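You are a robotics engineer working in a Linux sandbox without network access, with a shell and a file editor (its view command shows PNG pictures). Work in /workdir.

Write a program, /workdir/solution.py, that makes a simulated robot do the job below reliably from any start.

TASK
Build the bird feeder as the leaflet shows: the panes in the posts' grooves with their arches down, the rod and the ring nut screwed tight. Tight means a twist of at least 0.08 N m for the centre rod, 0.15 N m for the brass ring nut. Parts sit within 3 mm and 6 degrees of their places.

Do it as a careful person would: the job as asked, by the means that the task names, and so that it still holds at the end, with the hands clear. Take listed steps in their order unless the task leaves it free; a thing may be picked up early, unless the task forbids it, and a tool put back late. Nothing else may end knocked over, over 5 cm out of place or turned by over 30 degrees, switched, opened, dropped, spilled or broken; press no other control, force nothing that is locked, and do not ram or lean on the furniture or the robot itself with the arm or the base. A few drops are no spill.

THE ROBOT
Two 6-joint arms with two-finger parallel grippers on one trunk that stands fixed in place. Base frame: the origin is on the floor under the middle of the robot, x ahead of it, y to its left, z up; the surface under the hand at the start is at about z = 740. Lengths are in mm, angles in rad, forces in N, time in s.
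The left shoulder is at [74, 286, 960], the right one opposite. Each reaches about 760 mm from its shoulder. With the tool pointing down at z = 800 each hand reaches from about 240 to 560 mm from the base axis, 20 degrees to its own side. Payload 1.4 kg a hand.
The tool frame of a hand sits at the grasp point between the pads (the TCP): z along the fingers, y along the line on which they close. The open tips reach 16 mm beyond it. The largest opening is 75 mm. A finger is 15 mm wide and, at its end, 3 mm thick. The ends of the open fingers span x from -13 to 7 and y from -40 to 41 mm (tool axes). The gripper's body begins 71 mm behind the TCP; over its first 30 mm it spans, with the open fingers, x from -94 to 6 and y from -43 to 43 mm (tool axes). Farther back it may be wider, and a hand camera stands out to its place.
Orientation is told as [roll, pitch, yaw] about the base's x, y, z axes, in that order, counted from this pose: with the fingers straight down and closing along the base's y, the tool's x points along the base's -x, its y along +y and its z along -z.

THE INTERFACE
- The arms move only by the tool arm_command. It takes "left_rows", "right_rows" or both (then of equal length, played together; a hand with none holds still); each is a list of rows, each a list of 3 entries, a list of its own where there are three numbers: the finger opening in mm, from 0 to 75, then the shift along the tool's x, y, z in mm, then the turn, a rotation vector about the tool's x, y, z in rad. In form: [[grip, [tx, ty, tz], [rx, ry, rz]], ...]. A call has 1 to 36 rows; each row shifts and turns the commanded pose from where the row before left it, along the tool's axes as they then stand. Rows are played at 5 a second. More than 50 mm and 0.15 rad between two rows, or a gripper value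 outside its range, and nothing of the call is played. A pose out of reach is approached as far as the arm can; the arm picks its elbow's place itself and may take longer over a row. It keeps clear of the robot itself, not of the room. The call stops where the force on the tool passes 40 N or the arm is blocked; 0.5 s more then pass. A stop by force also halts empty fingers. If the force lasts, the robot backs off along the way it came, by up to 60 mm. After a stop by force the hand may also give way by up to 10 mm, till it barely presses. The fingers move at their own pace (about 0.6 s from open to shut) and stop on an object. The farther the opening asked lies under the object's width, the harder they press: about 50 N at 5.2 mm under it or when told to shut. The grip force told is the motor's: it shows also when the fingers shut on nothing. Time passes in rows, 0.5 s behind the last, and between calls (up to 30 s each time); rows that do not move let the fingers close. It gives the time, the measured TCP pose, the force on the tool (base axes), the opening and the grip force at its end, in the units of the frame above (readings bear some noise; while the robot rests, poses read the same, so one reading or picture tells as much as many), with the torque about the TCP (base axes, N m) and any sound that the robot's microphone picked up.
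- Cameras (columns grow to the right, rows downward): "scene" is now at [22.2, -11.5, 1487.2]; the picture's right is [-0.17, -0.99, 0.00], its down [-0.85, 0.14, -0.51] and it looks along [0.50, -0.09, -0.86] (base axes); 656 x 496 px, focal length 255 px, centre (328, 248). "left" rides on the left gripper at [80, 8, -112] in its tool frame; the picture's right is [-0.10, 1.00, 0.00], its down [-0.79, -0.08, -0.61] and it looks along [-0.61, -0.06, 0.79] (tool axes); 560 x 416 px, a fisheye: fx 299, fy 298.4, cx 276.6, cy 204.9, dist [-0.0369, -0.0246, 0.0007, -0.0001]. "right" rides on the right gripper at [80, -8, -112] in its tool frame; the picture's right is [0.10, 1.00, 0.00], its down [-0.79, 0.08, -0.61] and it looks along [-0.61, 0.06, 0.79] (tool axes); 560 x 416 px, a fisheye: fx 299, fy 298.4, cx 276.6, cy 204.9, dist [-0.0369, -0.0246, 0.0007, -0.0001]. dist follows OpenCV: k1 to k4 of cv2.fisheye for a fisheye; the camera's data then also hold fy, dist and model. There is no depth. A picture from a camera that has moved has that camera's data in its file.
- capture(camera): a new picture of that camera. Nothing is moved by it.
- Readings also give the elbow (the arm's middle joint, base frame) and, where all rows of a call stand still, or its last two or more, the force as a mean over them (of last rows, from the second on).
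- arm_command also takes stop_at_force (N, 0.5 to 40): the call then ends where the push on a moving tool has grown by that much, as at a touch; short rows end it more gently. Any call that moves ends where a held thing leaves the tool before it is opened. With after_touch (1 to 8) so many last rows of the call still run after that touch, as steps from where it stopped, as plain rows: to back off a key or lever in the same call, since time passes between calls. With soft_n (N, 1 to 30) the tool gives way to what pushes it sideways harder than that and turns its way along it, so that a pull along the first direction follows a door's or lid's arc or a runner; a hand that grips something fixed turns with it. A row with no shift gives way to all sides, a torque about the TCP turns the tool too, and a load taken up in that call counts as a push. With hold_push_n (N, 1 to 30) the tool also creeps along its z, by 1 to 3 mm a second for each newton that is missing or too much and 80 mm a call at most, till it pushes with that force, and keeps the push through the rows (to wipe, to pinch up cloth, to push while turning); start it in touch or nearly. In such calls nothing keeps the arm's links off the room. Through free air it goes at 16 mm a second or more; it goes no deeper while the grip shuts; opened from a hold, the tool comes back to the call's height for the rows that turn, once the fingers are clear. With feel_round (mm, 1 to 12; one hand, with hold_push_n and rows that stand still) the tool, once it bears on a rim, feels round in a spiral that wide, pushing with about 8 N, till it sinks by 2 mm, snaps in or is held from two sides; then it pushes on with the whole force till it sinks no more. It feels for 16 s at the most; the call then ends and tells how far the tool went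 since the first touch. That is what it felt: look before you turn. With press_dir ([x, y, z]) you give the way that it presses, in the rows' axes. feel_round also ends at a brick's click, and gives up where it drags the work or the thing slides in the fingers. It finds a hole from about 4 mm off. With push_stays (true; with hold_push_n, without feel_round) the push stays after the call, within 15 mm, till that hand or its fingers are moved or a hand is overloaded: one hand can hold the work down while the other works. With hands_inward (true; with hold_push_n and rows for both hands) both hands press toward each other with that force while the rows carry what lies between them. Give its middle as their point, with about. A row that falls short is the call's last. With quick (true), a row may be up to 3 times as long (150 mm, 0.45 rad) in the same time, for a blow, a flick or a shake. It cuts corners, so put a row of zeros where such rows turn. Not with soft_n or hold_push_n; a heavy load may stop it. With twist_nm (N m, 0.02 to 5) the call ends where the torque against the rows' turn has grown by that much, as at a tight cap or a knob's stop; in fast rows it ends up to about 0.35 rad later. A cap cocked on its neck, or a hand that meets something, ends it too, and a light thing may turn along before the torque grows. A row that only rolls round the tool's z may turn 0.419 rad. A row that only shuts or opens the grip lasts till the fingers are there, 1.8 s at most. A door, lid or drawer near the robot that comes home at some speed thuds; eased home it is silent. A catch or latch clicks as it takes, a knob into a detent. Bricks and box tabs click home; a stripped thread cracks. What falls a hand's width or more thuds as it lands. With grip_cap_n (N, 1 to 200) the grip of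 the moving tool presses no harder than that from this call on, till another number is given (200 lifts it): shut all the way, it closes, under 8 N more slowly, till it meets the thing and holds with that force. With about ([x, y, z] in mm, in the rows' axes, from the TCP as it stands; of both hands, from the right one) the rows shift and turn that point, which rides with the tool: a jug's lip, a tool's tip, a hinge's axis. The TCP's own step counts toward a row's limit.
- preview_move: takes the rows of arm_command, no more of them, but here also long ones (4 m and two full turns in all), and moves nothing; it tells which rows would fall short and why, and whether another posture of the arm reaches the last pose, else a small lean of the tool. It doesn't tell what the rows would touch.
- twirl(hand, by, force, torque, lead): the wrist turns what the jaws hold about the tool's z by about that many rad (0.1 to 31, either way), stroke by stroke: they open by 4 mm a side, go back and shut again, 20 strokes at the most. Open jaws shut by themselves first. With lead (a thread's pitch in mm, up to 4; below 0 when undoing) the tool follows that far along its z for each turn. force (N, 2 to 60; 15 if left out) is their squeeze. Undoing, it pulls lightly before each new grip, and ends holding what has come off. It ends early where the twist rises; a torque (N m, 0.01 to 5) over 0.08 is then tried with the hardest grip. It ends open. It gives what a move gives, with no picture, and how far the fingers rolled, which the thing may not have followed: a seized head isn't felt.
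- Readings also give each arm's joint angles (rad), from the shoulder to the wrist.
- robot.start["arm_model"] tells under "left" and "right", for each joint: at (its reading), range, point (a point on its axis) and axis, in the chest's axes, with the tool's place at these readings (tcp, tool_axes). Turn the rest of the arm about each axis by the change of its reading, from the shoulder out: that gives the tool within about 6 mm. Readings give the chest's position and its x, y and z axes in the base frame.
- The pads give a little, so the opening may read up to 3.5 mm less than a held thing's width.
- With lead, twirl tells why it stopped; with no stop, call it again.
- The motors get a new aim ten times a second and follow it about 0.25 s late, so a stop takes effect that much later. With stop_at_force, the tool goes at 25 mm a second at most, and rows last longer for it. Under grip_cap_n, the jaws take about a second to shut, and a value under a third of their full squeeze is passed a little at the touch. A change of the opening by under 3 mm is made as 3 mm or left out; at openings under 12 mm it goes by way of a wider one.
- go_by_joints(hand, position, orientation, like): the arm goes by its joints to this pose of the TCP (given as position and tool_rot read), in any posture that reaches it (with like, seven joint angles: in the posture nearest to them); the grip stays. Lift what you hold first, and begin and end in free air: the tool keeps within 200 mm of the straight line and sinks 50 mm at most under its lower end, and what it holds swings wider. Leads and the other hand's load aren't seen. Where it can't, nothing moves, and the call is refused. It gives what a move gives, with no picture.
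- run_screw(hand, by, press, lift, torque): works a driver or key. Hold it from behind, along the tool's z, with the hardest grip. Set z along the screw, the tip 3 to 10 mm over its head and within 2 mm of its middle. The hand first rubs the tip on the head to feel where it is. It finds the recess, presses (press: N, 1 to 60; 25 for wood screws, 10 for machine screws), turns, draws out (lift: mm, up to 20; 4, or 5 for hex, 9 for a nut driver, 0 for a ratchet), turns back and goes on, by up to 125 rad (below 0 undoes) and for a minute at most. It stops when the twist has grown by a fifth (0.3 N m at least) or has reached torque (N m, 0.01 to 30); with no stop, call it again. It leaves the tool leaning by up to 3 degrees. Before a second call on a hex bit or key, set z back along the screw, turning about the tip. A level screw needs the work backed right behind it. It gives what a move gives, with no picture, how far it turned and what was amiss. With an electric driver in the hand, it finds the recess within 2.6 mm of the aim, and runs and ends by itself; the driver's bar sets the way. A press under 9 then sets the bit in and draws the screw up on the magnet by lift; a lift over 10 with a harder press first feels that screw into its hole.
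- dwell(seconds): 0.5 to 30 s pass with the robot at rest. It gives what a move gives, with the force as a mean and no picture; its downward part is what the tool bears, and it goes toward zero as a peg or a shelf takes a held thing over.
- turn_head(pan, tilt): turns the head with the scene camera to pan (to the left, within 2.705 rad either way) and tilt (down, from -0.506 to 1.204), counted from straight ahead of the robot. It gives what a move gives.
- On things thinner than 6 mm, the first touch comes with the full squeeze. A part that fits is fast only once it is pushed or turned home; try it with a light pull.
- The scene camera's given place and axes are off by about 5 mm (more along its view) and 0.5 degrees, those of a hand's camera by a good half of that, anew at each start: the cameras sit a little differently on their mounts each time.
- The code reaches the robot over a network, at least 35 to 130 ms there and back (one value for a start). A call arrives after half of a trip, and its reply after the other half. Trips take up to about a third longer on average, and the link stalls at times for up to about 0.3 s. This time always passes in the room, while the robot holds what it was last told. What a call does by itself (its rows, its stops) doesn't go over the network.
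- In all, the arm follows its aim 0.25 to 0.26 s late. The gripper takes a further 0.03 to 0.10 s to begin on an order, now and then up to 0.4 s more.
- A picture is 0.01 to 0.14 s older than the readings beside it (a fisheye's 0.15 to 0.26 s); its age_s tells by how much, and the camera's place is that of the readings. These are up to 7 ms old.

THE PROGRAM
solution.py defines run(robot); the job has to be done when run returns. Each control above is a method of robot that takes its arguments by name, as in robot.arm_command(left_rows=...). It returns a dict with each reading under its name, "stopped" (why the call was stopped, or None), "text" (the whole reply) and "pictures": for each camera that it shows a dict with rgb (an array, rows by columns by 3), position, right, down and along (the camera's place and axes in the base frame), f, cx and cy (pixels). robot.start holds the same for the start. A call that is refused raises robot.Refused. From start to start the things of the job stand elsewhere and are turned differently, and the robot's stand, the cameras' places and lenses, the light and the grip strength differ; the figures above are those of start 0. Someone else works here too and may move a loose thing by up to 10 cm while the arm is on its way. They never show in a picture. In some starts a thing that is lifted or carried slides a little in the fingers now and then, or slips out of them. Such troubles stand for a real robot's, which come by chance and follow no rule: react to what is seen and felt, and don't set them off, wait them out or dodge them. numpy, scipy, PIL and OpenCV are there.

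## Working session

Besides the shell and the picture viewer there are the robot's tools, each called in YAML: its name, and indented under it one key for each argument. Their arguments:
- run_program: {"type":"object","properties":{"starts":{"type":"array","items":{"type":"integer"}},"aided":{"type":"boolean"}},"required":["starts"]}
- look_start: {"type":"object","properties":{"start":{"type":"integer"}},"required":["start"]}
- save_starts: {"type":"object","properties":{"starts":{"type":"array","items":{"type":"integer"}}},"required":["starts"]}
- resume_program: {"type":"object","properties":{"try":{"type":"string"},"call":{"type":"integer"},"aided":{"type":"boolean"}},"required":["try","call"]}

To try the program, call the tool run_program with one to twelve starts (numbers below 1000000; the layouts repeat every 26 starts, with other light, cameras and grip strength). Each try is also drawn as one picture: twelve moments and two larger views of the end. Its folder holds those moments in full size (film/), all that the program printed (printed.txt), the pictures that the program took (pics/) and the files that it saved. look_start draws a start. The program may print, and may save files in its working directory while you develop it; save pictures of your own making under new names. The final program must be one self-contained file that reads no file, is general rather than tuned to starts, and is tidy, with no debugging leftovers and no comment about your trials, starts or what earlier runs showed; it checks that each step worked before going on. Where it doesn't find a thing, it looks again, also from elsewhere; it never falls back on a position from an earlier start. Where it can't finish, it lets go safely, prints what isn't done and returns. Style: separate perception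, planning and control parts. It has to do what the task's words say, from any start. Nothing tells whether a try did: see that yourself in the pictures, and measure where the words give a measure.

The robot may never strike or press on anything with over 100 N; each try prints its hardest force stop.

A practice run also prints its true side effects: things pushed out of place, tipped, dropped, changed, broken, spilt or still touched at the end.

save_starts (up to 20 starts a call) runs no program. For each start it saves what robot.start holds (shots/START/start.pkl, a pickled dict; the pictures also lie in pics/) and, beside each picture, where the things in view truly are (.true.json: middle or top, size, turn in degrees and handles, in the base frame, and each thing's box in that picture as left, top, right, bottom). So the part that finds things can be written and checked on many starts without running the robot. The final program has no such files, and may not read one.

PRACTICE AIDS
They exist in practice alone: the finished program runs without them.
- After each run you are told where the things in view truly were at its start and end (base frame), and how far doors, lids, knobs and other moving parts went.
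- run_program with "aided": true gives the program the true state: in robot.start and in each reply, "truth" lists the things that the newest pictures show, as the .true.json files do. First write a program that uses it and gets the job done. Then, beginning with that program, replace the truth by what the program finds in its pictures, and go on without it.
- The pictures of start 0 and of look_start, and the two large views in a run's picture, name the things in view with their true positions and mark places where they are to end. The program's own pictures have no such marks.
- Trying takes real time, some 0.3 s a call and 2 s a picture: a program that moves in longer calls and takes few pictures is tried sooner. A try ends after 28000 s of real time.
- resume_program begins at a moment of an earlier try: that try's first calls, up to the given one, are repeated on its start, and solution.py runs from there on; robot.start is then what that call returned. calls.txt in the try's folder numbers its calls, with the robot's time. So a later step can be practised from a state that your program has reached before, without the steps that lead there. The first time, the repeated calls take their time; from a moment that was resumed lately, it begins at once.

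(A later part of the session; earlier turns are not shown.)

View /workdir/tmp/a.png

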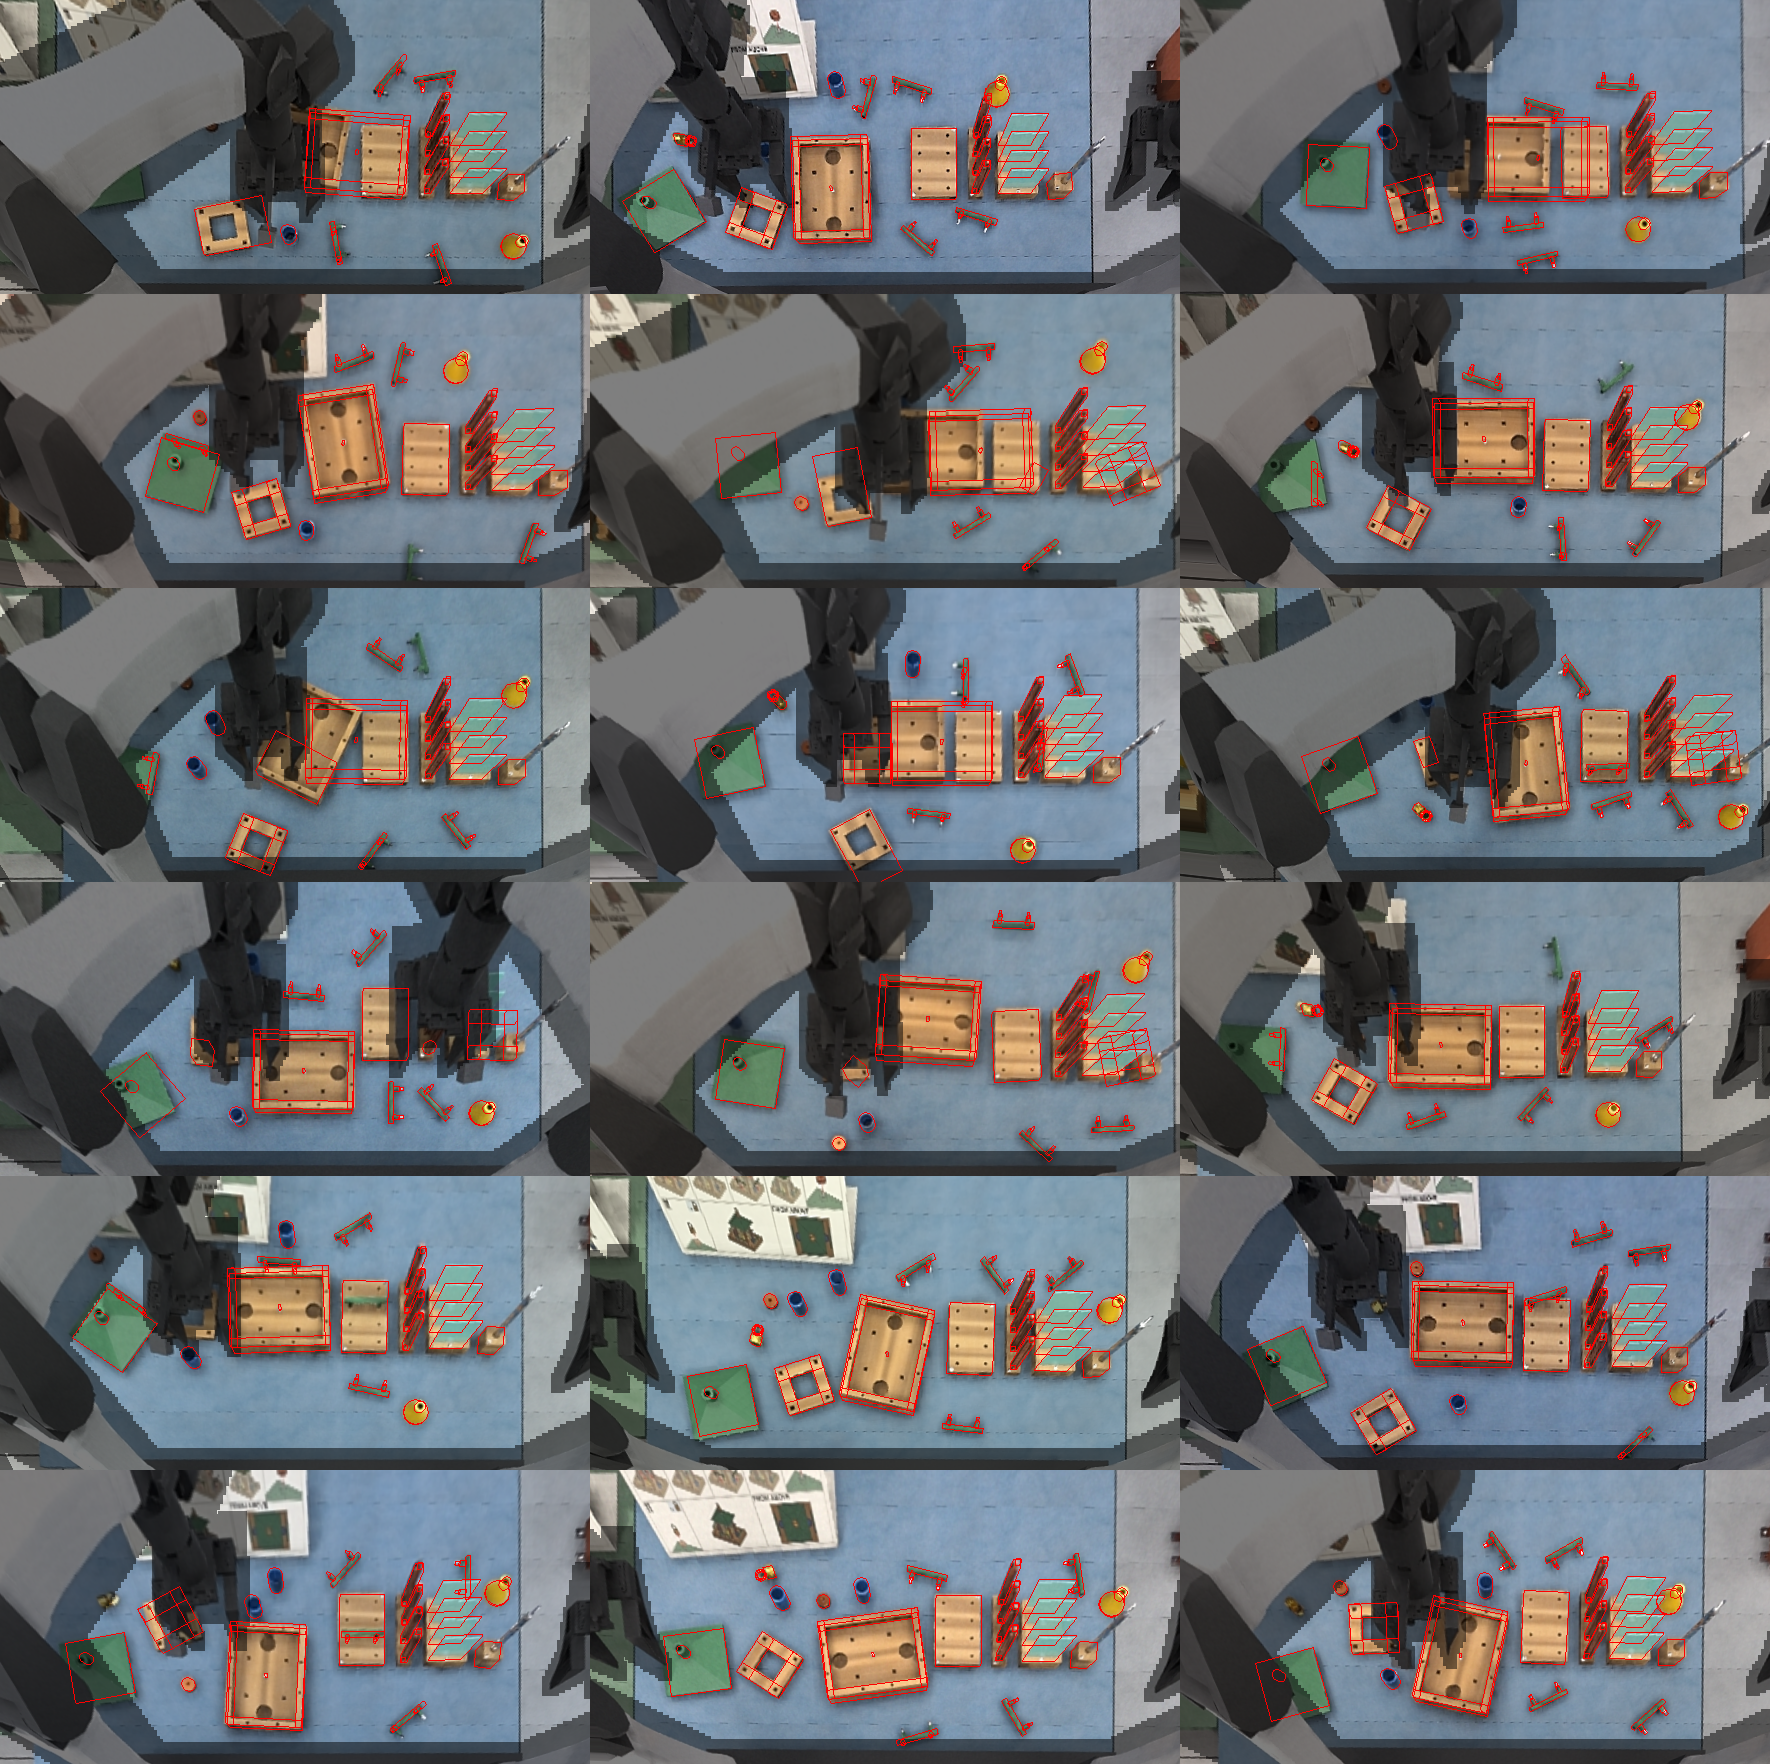

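```bash
cd /workdir && wc -l src/*.py tmp/*.py && ls runs | tail -20
```

```text
   138 src/a_geom.py
   137 src/b_shape.py
    49 src/c_robot.py
   144 src/c_things.py
   258 src/d_vision.py
   174 src/e_arm.py
    79 src/f_world.py
   140 src/g_find.py
  1119 tmp/_all.py
    18 tmp/an1.py
    10 tmp/an10.py
     5 tmp/an11.py
    15 tmp/an12.py
    15 tmp/an13.py
    10 tmp/an14.py
    11 tmp/an15.py
    34 tmp/an16.py
    12 tmp/an2.py
     6 tmp/an3.py
    12 tmp/an4.py
    33 tmp/an5.py
    32 tmp/an6.py
    46 tmp/an7.py
    22 tmp/an8.py
    47 tmp/an9.py
    45 tmp/ba.py
    30 tmp/cam.py
    88 tmp/exlib.py
    20 tmp/lib.py
    12 tmp/mont.py
     7 tmp/sheet.py
    27 tmp/t1.py
    23 tmp/t2.py
    20 tmp/t3.py
    23 tmp/t4.py
    39 tmp/t5.py
     7 tmp/zoom.py
  2907 total
002_start1
003_start1
004_start1
005_start13
005_start17
005_start9
006_start1
007_start1
007_start18
```

```bash
cd /workdir && cat src/a_geom.py src/b_shape.py src/c_robot.py
```

```text
"""Builds the bird feeder with two arms, guided by the hand cameras.

The file has five parts: geometry, the shapes of the things, perception, planning, and control with the job's steps.
Lengths are in mm, angles in rad; a pose is a 4 x 4 matrix.
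"""
import functools
import itertools
import math

import cv2
import numpy as np
from scipy.spatial import ConvexHull

cv2.setNumThreads(1)

# ======================================================================================================================
# Geometry
# ======================================================================================================================

X, Y, Z = np.eye(3)
PI = math.pi
TABLE = 740.0
TOOL_DOWN = np.diag([-1.0, 1.0, -1.0])


def vec(*values):
    return np.array(values, float)


def norm(v):
    return float(np.linalg.norm(v))


def unit(v):
    v = np.asarray(v, float)
    return v / (np.linalg.norm(v, axis=-1, keepdims=True) + 1e-12)


def cross(a, b):
    a, b = np.asarray(a), np.asarray(b)
    return np.stack([a[..., 1] * b[..., 2] - a[..., 2] * b[..., 1], a[..., 2] * b[..., 0] - a[..., 0] * b[..., 2],
                     a[..., 0] * b[..., 1] - a[..., 1] * b[..., 0]], -1)


def wrap(angle, period=2 * PI):
    return (angle + period / 2) % period - period / 2


def rot(v):
    """The rotation matrix of a rotation vector."""
    return cv2.Rodrigues(np.asarray(v, float))[0]


def rotvec(r):
    """The rotation vector of a rotation matrix."""
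    w = vec(r[2, 1] - r[1, 2], r[0, 2] - r[2, 0], r[1, 0] - r[0, 1]) / 2
    s, c = norm(w), (r[0, 0] + r[1, 1] + r[2, 2] - 1) / 2
    if c < -0.99:
        return cv2.Rodrigues(np.ascontiguousarray(r[:3, :3]))[0].ravel()
    return w * math.atan2(s, c) / s if s > 1e-9 else w


def pose(p=(0, 0, 0), r=None):
    t = np.eye(4)
    t[:3, 3] = p
    if r is not None:
        t[:3, :3] = r
    return t


def shift(x, y, z):
    return pose((x, y, z))


def turn(v):
    return pose(r=rot(v))


def flat(x, y, z, yaw):
    return pose((x, y, z), rot(Z * yaw))


def spun(t, pivot, yaw):
    """A pose turned round the upright through a point."""
    return pose(pivot, rot(Z * yaw)) @ pose(-np.asarray(pivot)) @ t


def yaw_of(t):
    return math.atan2(t[1, 0], t[0, 0])


def inv(t):
    return pose(-t[:3, :3].T @ t[:3, 3], t[:3, :3].T)


def inv_all(ts):
    back = np.zeros_like(ts)
    back[..., :3, :3] = np.swapaxes(ts[..., :3, :3], -1, -2)
    back[..., :3, 3:] = -back[..., :3, :3] @ ts[..., :3, 3:]
    back[..., 3, 3] = 1
    return back


def carry(t, points):
    return np.asarray(points, float) @ t[:3, :3].T + t[:3, 3]


def step(v):
    """The pose of a shift v[:3] and a rotation vector v[3:]."""
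    return pose(v[:3], rot(v[3:]))


def offset(a, b):
    """The step that leads from pose a to pose b, in a's axes."""
    d = inv(a) @ b
    return np.r_[d[:3, 3], rotvec(d)]


def adjoint(t):
    """Takes a small step at pose t, given in its axes, to the same motion as a step of the frame that t is given in."""
    a = np.zeros((6, 6))
    a[:3, :3] = a[3:, 3:] = t[:3, :3]
    a[:3, 3:] = cross(t[:3, 3], t[:3, :3].T).T
    return a


def between(a, b, share):
    """The pose so far along the straight way from pose a to pose b."""
    return a @ step(offset(a, b) * share)


def angle_between(a, b):
    return math.atan2(norm(cross(a, b)), float(np.dot(a, b)))


def rotation_onto(a, b):
    """The least rotation that takes direction a to direction b."""
    return rot(unit(cross(a, b)) * angle_between(a, b))


# ======================================================================================================================
# Shapes
# ======================================================================================================================

LIT, SKIN, ANY = range(3)


class Shape:
    """A thing's convex solids (for hiding and for collisions) and the edges by which it is found in pictures.

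    A LIT edge borders a face that is brighter than what lies beyond it, a SKIN edge is an outline that has the
    thing's colour on its inner side, and an ANY edge is an outline of any contrast.
    """

    def __init__(self, colour, grain=8.0):
        self.colour, self.grain = colour, grain
        self.solids, self.rounds, self._edges = [], [], []

    def solid(self, corners):
        corners = np.asarray(corners, float)
        planes = np.unique(ConvexHull(corners).equations.round(5), axis=0)
        self.solids.append((planes, corners, self.grain))

    def line(self, a, b, face, other, kind, pitch=4.0):
        """An edge from a to b between a face and another, both given by their normals."""
        a, b = np.asarray(a, float), np.asarray(b, float)
        n = max(2, round(norm(b - a) / pitch))
        margin = min(0.3, 1.5 / norm(b - a))
        for s in np.linspace(margin, 1 - margin, n):
            self._edges.append(np.r_[a + s * (b - a), unit(b - a), unit(face), unit(other), kind])

    def square(self, x, y, z, half_x, half_y, hole=False, pitch=4.0):
        """The LIT border of a level face, or of a hole in it."""
        for d, e, half, length in ((X, Y, half_x, half_y), (Y, X, half_y, half_x)):
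            for s in (-1, 1):
                middle = vec(x, y, z) + s * half * d
                self.line(middle - length * e, middle + length * e, Z, -s * d if hole else s * d, LIT, pitch)

    def circle(self, t, radius, face, slope, kind, hole=False):
        """A circle round the z of pose t, between a face that looks along face * z and a wall that rises by slope."""
        for a in np.linspace(0, 2 * PI, int(np.clip(radius * 2.2, 12, 48)), endpoint=False):
            out = t[:3, :3] @ vec(math.cos(a), math.sin(a), 0)
            wall = unit((-out if hole else out) + slope * t[:3, 2])
            self._edges.append(np.r_[t[:3, 3] + radius * out, cross(t[:3, 2], out), face * t[:3, 2], wall, kind])

    def box(self, low, high, kind=None, pitch=4.0):
        ends = np.sort(np.array([low, high], float), 0)
        self.solid(list(itertools.product(*ends.T)))
        if kind is None:
            return
        for i, j, k in ((0, 1, 2), (1, 2, 0), (2, 0, 1)):
            for sj, sk in itertools.product((0, 1), (0, 1)):
                a, b = ends.copy()
                a[j] = b[j] = ends[sj, j]
                a[k] = b[k] = ends[sk, k]
                self.line(a, b, np.eye(3)[j] * (2 * sj - 1), np.eye(3)[k] * (2 * sk - 1), kind, pitch)

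    def cone(self, t, z0, r0, z1, r1, kind=SKIN, ends=(True, True)):
        """A cylinder or a frustum round the z of pose t."""
        a = np.linspace(0, 2 * PI, 12, endpoint=False)
        self.solid(carry(t, np.vstack([np.c_[r * np.cos(a), r * np.sin(a), np.full(12, z)]
                                       for z, r in ((z0, r0), (z1, r1))])))
        if kind is None:
            return
        self.rounds.append((t, z0, r0, z1, r1, kind))
        for shown, z, r, face in zip(ends, (z0, z1), (r0, r1), (-1, 1)):
            if shown:
                self.circle(t @ shift(0, 0, z), r, face, (r0 - r1) / (z1 - z0), kind)

    def done(self):
        self.edges = np.array(self._edges).reshape(-1, 13)
        corners = np.vstack([solid[1] for solid in self.solids])
        self.middle = (corners.min(0) + corners.max(0)) / 2
        self.radius = float(np.linalg.norm(corners - self.middle, axis=1).max())
        most = max(len(solid[0]) for solid in self.solids)
        self.planes = np.array([np.vstack([p] + [p[:1]] * (most - len(p))) for p, _, _ in self.solids])
        self.corners = corners
        return self

    def beads(self):
        """Small balls (x, y, z, radius) spread over the surface; they stand for the shape when it is moved."""
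        beads = []
        for _, corners, grain in self.solids:
            points = [corners]
            for a, b, c in corners[ConvexHull(corners).simplices]:
                n = math.ceil(2 * max(norm(b - a), norm(c - a), norm(c - b)) / grain)
                u, v = np.triu_indices(n + 1)
                points.append(a + np.outer(u / n, b - a) + np.outer(1 - v / n, c - a))
            points = np.vstack(points)
            points = points[np.unique(np.floor(points / grain), axis=0, return_index=True)[1]]
            beads.append(np.c_[points, np.full(len(points), 0.35 * grain)])
        return np.vstack(beads)

    def outline(self, eye):
        """The edges that face an eye: their points, directions along and outward, and kinds."""
        e = self.edges
        sight = unit(eye - e[:, :3])
        face, other = (e[:, 6:9] * sight).sum(1), (e[:, 9:12] * sight).sum(1)
        lit = e[:, 12] == LIT
        shown = np.where(lit, face > 0.2, face * other < 0)
        outward = np.where(lit[:, None], e[:, 9:12] - e[:, 6:9] * (e[:, 6:9] * e[:, 9:12]).sum(1, keepdims=True),
                           e[:, 6:9] + e[:, 9:12])
        rows = [np.c_[e[:, :6], outward, e[:, 12]][shown]]
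        for t, z0, r0, z1, r1, kind in self.rounds:
            x, y, z = carry(inv(t), eye)
            cosine = (r0 + (r1 - r0) * (z - z0) / (z1 - z0)) / (math.hypot(x, y) + 1e-9)
            if abs(cosine) > 0.97:
                continue
            length = math.hypot(z1 - z0, r1 - r0)
            margin = min(0.3, 1.5 / length)
            s = np.linspace(margin, 1 - margin, max(2, round(length / 3)))[:, None]
            for side in (-1, 1):
                a = math.atan2(y, x) + side * math.acos(cosine)
                out = vec(math.cos(a), math.sin(a), 0)
                p0, p1 = carry(t, [out * r0 + Z * z0, out * r1 + Z * z1])
                rest = np.r_[unit(p1 - p0), t[:3, :3] @ (out + Z * (r0 - r1) / (z1 - z0)), kind]
                rows.append(np.c_[p0 + s * (p1 - p0), np.tile(rest, (len(s), 1))])
        rows = np.vstack(rows)
        return rows[:, :3], rows[:, 3:6], unit(rows[:, 6:9]), rows[:, 9].astype(int)

    def hides(self, eye, points, swell=0.0):
        """Which points the solids hide from an eye (all in the shape's frame)."""
        normals, offsets = self.planes[..., :3], self.planes[..., 3]
        start = (normals @ eye + offsets - swell)[..., None]
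        slope = normals @ (points - eye).T
        with np.errstate(divide="ignore", invalid="ignore"):
            s = -start / slope
        enter = np.where(slope < 0, s, -np.inf).max(1)
        leave = np.where(slope >= 0, s, np.inf).min(1)
        return ((enter < leave) & (enter < 1) & (leave > 0)).any(0)

    def distance(self, points):
        """A lower bound of each point's distance from the solids (in the shape's frame)."""
        return (self.planes[..., :3] @ points.T + self.planes[..., 3:]).max(1).min(0)


def finger_shape(side):
    """A finger, with its pad in the plane y = 0."""
    s = Shape("dark")
    sections = [(16, -4.5, 2.5), (-14.5, -29, 6.7), (-51.6, -58, 22.2), (-62, -90, 22.5)]
    for grain, pair in zip((4, 8, 12), zip(sections, sections[1:])):
        s.grain = grain
        s.solid([(x, side * y, z) for z, back, thick in pair for x in (back, 7) for y in (0, thick)])
    outer = [(7, side * 1.6, 14), (7, side * 6.7, -14.5), (7, side * 22.2, -51.6)]
    inner = [(-4.5, 0, 16), (-26.4, side * 0.4, -10), (-40, side * 0.7, -30)]
    for a, b in zip(outer, outer[1:]):
        s.line(a, b, X, side * Y + 0.2 * Z, SKIN, 3)
    for a, b in zip(inner, inner[1:]):
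        s.line(a, b, -side * Y, Z - X, SKIN, 3)
    return s.done()


def gripper_shape():
    s = Shape("dark", 11)
    s.box((-94, -43, -98), (7, 43, -62))
    s.grain = 18
    s.cone(shift(-44, 0, 0), -200, 30, -98, 30, None)
    return s.done()


def camera_shape(side):
    """A hand camera's case and bracket, in the tool's frame."""
    s = Shape("dark", 10)
    case = pose((82, side * 8, -114.5), rot(Y * -0.66))
    s.solid(carry(case, list(itertools.product((-12, 12), (-12, 12), (-22, 0)))))
    s.solid([(x, y + dy, z + dz) for x, y, z in ((-16, 0, -124), (85, side * 8, -124))
             for dy in (-6, 6) for dz in (-6, 6)])
    return s.done()


def limb_shape(*rods):
    """A link of an arm, made of round rods, each given by its two ends and its radius."""
    s = Shape("dark", 26)
    for a, b, radius in rods:
        s.cone(pose(a, rotation_onto(Z, vec(*b) - a)), 0, radius, norm(vec(*b) - a), radius, None)
    return s.done()


def plate_shape():
    """The plate that the arms stand on."""
    s = Shape("dark")
    s.box((-200, -440, 787), (164, 440, 857))
    return s.done()
```

```bash
cd /workdir && cat src/c_things.py src/e_arm.py
```

```text
# Each part's origin is the middle of the face that it sits on when it is built in; z is up.
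FLOOR, RIM, RECESS = 25.0, 39.0, 8.0
POST_LENGTH, TENON, POST_AT = 104.0, 8.0, 45.0
ROD_LENGTH, STUD = 172.0, 18.0
SIDES = (-1, 1)
CORNERS = tuple(itertools.product(SIDES, SIDES))


def base_shape(floor=FLOOR, rim=RIM, wall=14.0, bore=3.7, mortise=4.9, recess=19.0, stud=10.0):
    s = Shape("wood", 14)
    s.box((-120, -90, 0), (120, 90, floor))
    s.cone(pose(), floor, 3, floor + stud, 3, None)
    for k in SIDES:
        s.box((-120, k * (90 - wall), floor), (120, k * 90, rim))
        s.box((k * (120 - wall), -90, floor), (k * 120, 90, rim))
        s.circle(shift(k * 82, 0, floor), recess, 1, 0, LIT, True)
    for k, m in CORNERS:
        s.circle(shift(k * 113, m * 35, rim), bore, 1, 0, LIT, True)
        s.circle(shift(k * 35, m * 83, rim), bore, 1, 0, LIT, True)
        s.square(k * POST_AT, m * POST_AT, floor, mortise, mortise, True, 2.4)
    s.square(0, 0, rim, 120, 90, pitch=7.7)
    s.square(0, 0, rim, 120 - wall, 90 - wall, True, pitch=7.7)
    return s.done()


def block_shape(long, wide, high, holes=(), bore=3.7):
    """A wooden holder that is screwed to the table."""
    s = Shape("wood")
    s.box((-long, -wide, 0), (long, wide, high))
    s.square(0, 0, high, long, wide, pitch=5.1)
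    for x, y in holes:
        s.circle(shift(x, y, high), bore, 1, 0, LIT, True)
    return s.done()


def perch_block_shape(long=83.0, wide=55.0, high=16.0, apart=42.0, bore=3.7):
    return block_shape(long, wide, high, itertools.product(apart * (np.arange(4) - 1.5), (-35, 35)), bore)


def post_rack_shape(long=89.0, wide=16.0, high=14.0):
    return block_shape(long, wide, high)


def pane_rack_shape(long=80.0, wide=47.0, high=24.0):
    return block_shape(long, wide, high)


def rod_block_shape(half=20.0, high=40.0, bore=7.5):
    return block_shape(half, half, high, [(0, 0)], bore)


def rod_shape(radius=6.0, length=ROD_LENGTH, stud=STUD, thin=3.0):
    s = Shape("steel", 5)
    s.cone(pose(), 0, radius, length, radius, ANY)
    s.cone(pose(), length, thin, length + stud, thin, ANY, (False, True))
    return s.done()


def cone_shape(foot=31.0, skirt=2.0, neck=12.0, shoulder=28.0, high=38.0, bore=7.0):
    s = Shape("yellow")
    s.cone(pose(), 0, foot, skirt, foot, ends=(True, False))
    s.cone(pose(), skirt, foot, shoulder, neck, ends=(True, False))
    s.cone(pose(), shoulder, neck, high, neck, ends=(False, True))
    s.circle(shift(0, 0, high), bore, 1, 0, LIT, True)
    return s.done()


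def cup_shape(radius=18.0, high=34.0, inner=15.5):
    s = Shape("blue")
    s.cone(pose(), 0, radius, high, radius)
    s.circle(shift(0, 0, high), inner, 1, 0, LIT, True)
    return s.done()


def post_shape(half=8.0, length=POST_LENGTH, tenon=TENON, thin=4.0):
    """A post; its grooves face along +x and +y."""
    s = Shape("red", 5)
    s.box((-half, -half, 0), (half, half, length), SKIN, 3.1)
    s.box((-thin, -thin, -tenon), (thin, thin, 0))
    s.box((-thin, -thin, length), (thin, thin, length + tenon))
    return s.done()


def pane_shape(wide=40.0, thick=1.5, high=98.0):
    s = Shape("glass", 6)
    s.box((-wide, -thick, 0), (wide, thick, high), SKIN, 3.1)
    return s.done()


def frame_shape(half=58.0, inner=32.0, high=12.0, mortise=4.9):
    s = Shape("wood")
    for k in SIDES:
        s.box((-half, k * inner, 0), (half, k * half, high))
        s.box((k * inner, -half, 0), (k * half, half, high))
    s.square(0, 0, high, half, half, pitch=5.1)
    s.square(0, 0, high, inner, inner, True, 5.1)
    for k, m in CORNERS:
        s.square(k * POST_AT, m * POST_AT, high, mortise, mortise, True, 2.4)
    return s.done()


def perch_shape(half=50.0, radius=6.0, high=21.0, leg=5.0, pin=10.0, thin=3.0):
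    s = Shape("green", 5)
    s.cone(pose(Z * high, rot(Y * PI / 2)), -half, radius, half, radius)
    for k in SIDES:
        s.cone(shift(k * 35, 0, 0), 0, leg, high - radius, leg, ends=(True, False))
        s.cone(shift(k * 35, 0, 0), -pin, thin, 0, thin, None)
    return s.done()


def roof_shape(half=75.0, eave=2.0, top=12.0, ridge=40.0, neck=12.0, high=52.0, bore=6.5):
    s = Shape("green", 12)
    rings = [[(k * r, m * r, z) for k, m in ((1, 1), (-1, 1), (-1, -1), (1, -1))]
             for r, z in ((half, 0), (half, eave), (top, ridge))]
    s.solid(np.vstack(rings))
    slopes = [rot(Z * i * PI / 2) @ vec(ridge - eave, 0, half - top) for i in range(5)]
    for i in range(4):
        s.line(rings[0][i - 1], rings[0][i], -Z, slopes[i] * (1, 1, 0), SKIN, 5.1)
        s.line(rings[1][i - 1], rings[1][i], slopes[i], slopes[i] * (1, 1, 0), SKIN, 5.1)
        s.line(rings[1][i], rings[2][i], slopes[i], slopes[i + 1], SKIN, 5.1)
    s.grain = 5
    s.cone(pose(), ridge, neck, high, neck, ANY, (False, False))
    s.circle(shift(0, 0, high), neck, 1, 0, ANY)
    s.circle(shift(0, 0, high), bore, 1, 0, LIT, True)
    return s.done()


def washer_shape(radius=15.0, high=8.0, bore=3.6):
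    s = Shape("copper", 5)
    s.cone(pose(), 0, radius, high, radius)
    s.circle(shift(0, 0, high), bore, 1, 0, LIT, True)
    return s.done()


def nut_shape(radius=12.0, high=20.0, middle=33.0, ring=11.5, wire=2.5):
    """The ring nut; its ring lies in the plane y = 0."""
    s = Shape("brass", 5)
    s.cone(pose(), 0, radius, high, radius)
    centres = [vec(ring * math.sin(a), 0, middle + ring * math.cos(a)) for a in np.arange(13) * PI / 6]
    for a, b in zip(centres, centres[1:]):
        s.cone(pose(a, rotation_onto(Z, b - a)), 0, wire, norm(b - a), wire, ends=(False, False))
    return s.done()


# ======================================================================================================================
# Perception: the arms, and the joint estimate of their errors and of the things' places
# ======================================================================================================================

class Arm:
    """An arm as a chain of nodes. Its readings follow the nominal chain, its true pose the calibrated one."""

    OFFSET, RISE, UPPER, FORE, WRIST, TOOL = 20.0, 41.0, 264.0, vec(-60, 0, 245), 74.0, vec(43.9, 0, 166.4)
    STIFFNESS = vec(80, 80, 80, 11, 10, 10)
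    MOST_BEND = 2.7

    def __init__(self, name, start):
        model = start["arm_model"][name]
        self.name, self.side = name, 1 if name == "left" else -1
        self.real = [i for i, (low, high) in enumerate(model["range"]) if high > low]
        self.low, self.high = np.array(model["range"])[self.real].T
        self.high[2] = self.MOST_BEND
        self.foot = np.add(model["point"][0], start["chest position"])
        self.axes = np.array([-self.side * Z, Y, Y, Y, -self.side * X, Y])
        flange = turn(X * self.side * PI / 2) @ pose(self.TOOL)
        self.nominal = [pose(self.foot), shift(self.OFFSET, 0, self.RISE), pose(Z * self.UPPER), pose(self.FORE),
                        pose(Z * self.WRIST), pose(), flange]
        limbs = {1: limb_shape(((0, 0, 0), (0, 0, self.UPPER + 20), 42)),
                 2: limb_shape(((-55, 0, -10), self.FORE, 36)),
                 3: limb_shape(((0, -36, 0), (0, 36, 0), 32), ((-92, 0, self.WRIST), (-30, 0, self.WRIST), 30),
                               ((-30, 0, 0), (-55, 0, 50), 26))}
        self.links, self.joints, parent = [], [], None
        for i in range(6):
            self.links.append(Node(self.nominal[i], parent))
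            parent = Node(pose(), self.links[-1], limbs.get(i), "arm")
            self.joints.append(parent)
        self.tool = Node(flange, parent, gripper_shape(), "gripper")
        self.fingers = [Node(pose(), self.tool, finger_shape(side), "finger") for side in (1, -1)]
        self.case = Node(pose(), self.tool, camera_shape(self.side), "camera")
        self.body = [self.joints[i] for i in limbs] + [self.tool, self.case] + self.fingers
        self.q, self.gap, self.held = np.zeros(6), 0.0, None
        self.read(start)
        self.camera = Node(inv(self.reading) @ camera_pose(start["pictures"][name]), self.tool)

    def read(self, reply):
        self.q = np.array(reply[self.name + "_joint angles"])[self.real]
        self.gap = float(reply[self.name + "_finger_gap"])
        self.reading = self.forward(self.q, nominal=True)
        for joint, axis, angle in zip(self.joints, self.axes, self.q):
            joint.t = turn(axis * angle)
        for finger, side in zip(self.fingers, (1, -1)):
            finger.t = shift(0, side * self.gap / 2, 0)

    def frames(self, q, nominal=False):
        """The six joints' frames and the tool's, for any array of postures."""
        q = np.asarray(q, float)
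        links = self.nominal if nominal else [node.t for node in self.links + [self.tool]]
        frames, t = [], np.eye(4)
        for i, axis in enumerate(self.axes):
            k = np.zeros((4, 4))
            k[:3, :3] = cross(axis, np.eye(3)).T
            angle = q[..., i, None, None]
            t = t @ links[i] @ (np.eye(4) + np.sin(angle) * k + (1 - np.cos(angle)) * (k @ k))
            frames.append(t)
        return frames + [t @ links[6]]

    def forward(self, q, nominal=False):
        return self.frames(q, nominal)[6]

    def jacobian(self, q):
        """How the TCP shifts and the tool turns, in the base's axes, for each joint."""
        frames = self.frames(q)
        axes = np.array([t[:3, :3] @ axis for t, axis in zip(frames, self.axes)])
        return np.vstack([cross(axes, frames[6][:3, 3] - np.array(frames)[:6, :3, 3]).T, axes.T])

    def _solve(self, t):
        """The nominal chain's postures for an array of tool poses; out of reach, the elbow is straight."""
        wrist = t[..., :3, 3] - t[..., :3, :3] @ self.TOOL - self.foot
        yaw = np.arctan2(wrist[..., 1], wrist[..., 0])
        c, s = np.cos(yaw)[..., None], np.sin(yaw)[..., None]
        ahead, aside, up = c * t[..., 0, :3] + s * t[..., 1, :3], c * t[..., 1, :3] - s * t[..., 0, :3], t[..., 2, :3]
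        swing = np.arccos(np.clip(-self.side * aside[..., 2], -1, 1))
        pitch = (np.arctan2(ahead[..., 2], up[..., 2]) + PI / 2) % (2 * PI) - PI / 2
        c, s = np.cos(pitch), np.sin(pitch)
        roll = np.arctan2(-(ahead[..., 0] * s + up[..., 0] * c) * np.cos(swing)
                          - self.side * aside[..., 0] * np.sin(swing), ahead[..., 0] * c - up[..., 0] * s)
        u = np.hypot(wrist[..., 0], wrist[..., 1]) - self.OFFSET - self.WRIST * s
        v = wrist[..., 2] - self.RISE - self.WRIST * c
        fore = norm(self.FORE)
        bend = np.arccos(np.clip((u * u + v * v - self.UPPER ** 2 - fore ** 2) / (2 * self.UPPER * fore), -1, 1))
        shoulder = np.arctan2(u, v) - np.arctan2(fore * np.sin(bend), self.UPPER + fore * np.cos(bend))
        elbow = bend + math.atan2(-self.FORE[0], self.FORE[2])
        return np.stack([-self.side * yaw, shoulder, elbow, pitch - shoulder - elbow, swing, roll], -1)

    def inverse(self, t, rounds=4):
        """The postures that truly bring the tool to an array of poses, and how far each keeps from the limits."""
        t = np.asarray(t, float)
        aim = t
        for _ in range(rounds):
            q = self._solve(aim)
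            error = inv_all(self.forward(q)) @ t
            aim = self.forward(q, nominal=True) @ error
        q = self._solve(aim)
        return q, self.room(q)

    def room(self, q):
        """How far postures keep from the joints' limits and from a straight elbow."""
        straight = math.atan2(-self.FORE[0], self.FORE[2]) + 0.15
        return np.minimum(np.minimum(q - self.low, self.high - q).min(-1), (q[..., 2] - straight) / 2)


class Estimate:
    """The covariance of the errors of all uncertain nodes: links, camera mounts and things."""

    def __init__(self):
        self.slots, self.covariance = {}, np.zeros((0, 0))

    def doubt(self, node, spread, afresh=False, axes=None):
        """Adds uncertainty to a node: a spread along and round its own axes, or those of a pose in its frame."""
        if node not in self.slots:
            self.slots[node] = slice(len(self.covariance), len(self.covariance) + 6)
            self.covariance = np.pad(self.covariance, (0, 6))
        slot = self.slots[node]
        if afresh:
            self.covariance[slot] = self.covariance[:, slot] = 0
        root = (np.eye(6) if axes is None else adjoint(axes)) * spread
        self.covariance[slot, slot] += root @ root.T

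    def fade(self, node, mean, keep, spread):
        """Lets a node's error, which is drawn anew from place to place, relax toward its mean."""
        slot = self.slots[node]
        node.t = between(mean, node.t, keep)
        self.covariance[slot] *= keep
        self.covariance[:, slot] *= keep
        self.doubt(node, np.multiply(spread, math.sqrt(1 - keep ** 2)))

    def _columns(self, node, reference):
        """How the errors move a node, in its own axes, as seen from a reference (None for the room)."""
        back, columns = inv(node.world()), np.zeros((6, len(self.covariance)))
        for sign, link in ((1, node), (-1, reference)):
            while link is not None:
                if link in self.slots:
                    columns[:, self.slots[link]] += sign * adjoint(back @ link.world())
                link = link.parent
        return columns

    def spread(self, node, reference=None):
        columns = self._columns(node, reference)
        return columns @ self.covariance @ columns.T

    def learn(self, node, reference, before, change, after):
        """Takes in that a node's pose, seen from a reference, went from a covariance to another by some change."""
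        goal = relative(node, reference) @ step(change)
        columns = self._columns(node, reference)
        gain = self.covariance @ columns.T @ np.linalg.inv(before)
        errors = gain @ change
        goal = goal @ step(columns @ errors - change)
        for _ in range(2):
            for each, slot in self.slots.items():
                each.t = each.t @ step(errors[slot])
            errors = gain @ offset(relative(node, reference), goal)
        self.covariance -= gain @ (before - after) @ gain.T
        self.covariance = (self.covariance + self.covariance.T) / 2

    def tell(self, node, reference, t, spread):
        """Takes in that a node has pose t in a reference's frame, with a spread along and round its own axes."""
        before = self.spread(node, reference) + 1e-9 * np.eye(6)
        gain = before @ np.linalg.inv(before + np.diag(np.square(spread)))
        self.learn(node, reference, before, gain @ offset(relative(node, reference), t), before - gain @ before)

    def rehang(self, node, parent):
        """Hangs a node on another parent, where it is now."""
        slot, columns = self.slots[node], self._columns(node, parent)
        rows = columns @ self.covariance
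        self.covariance[slot], self.covariance[:, slot] = rows, rows.T
        self.covariance[slot, slot] = rows @ columns.T
        node.t, node.parent = relative(node, parent), parent
```

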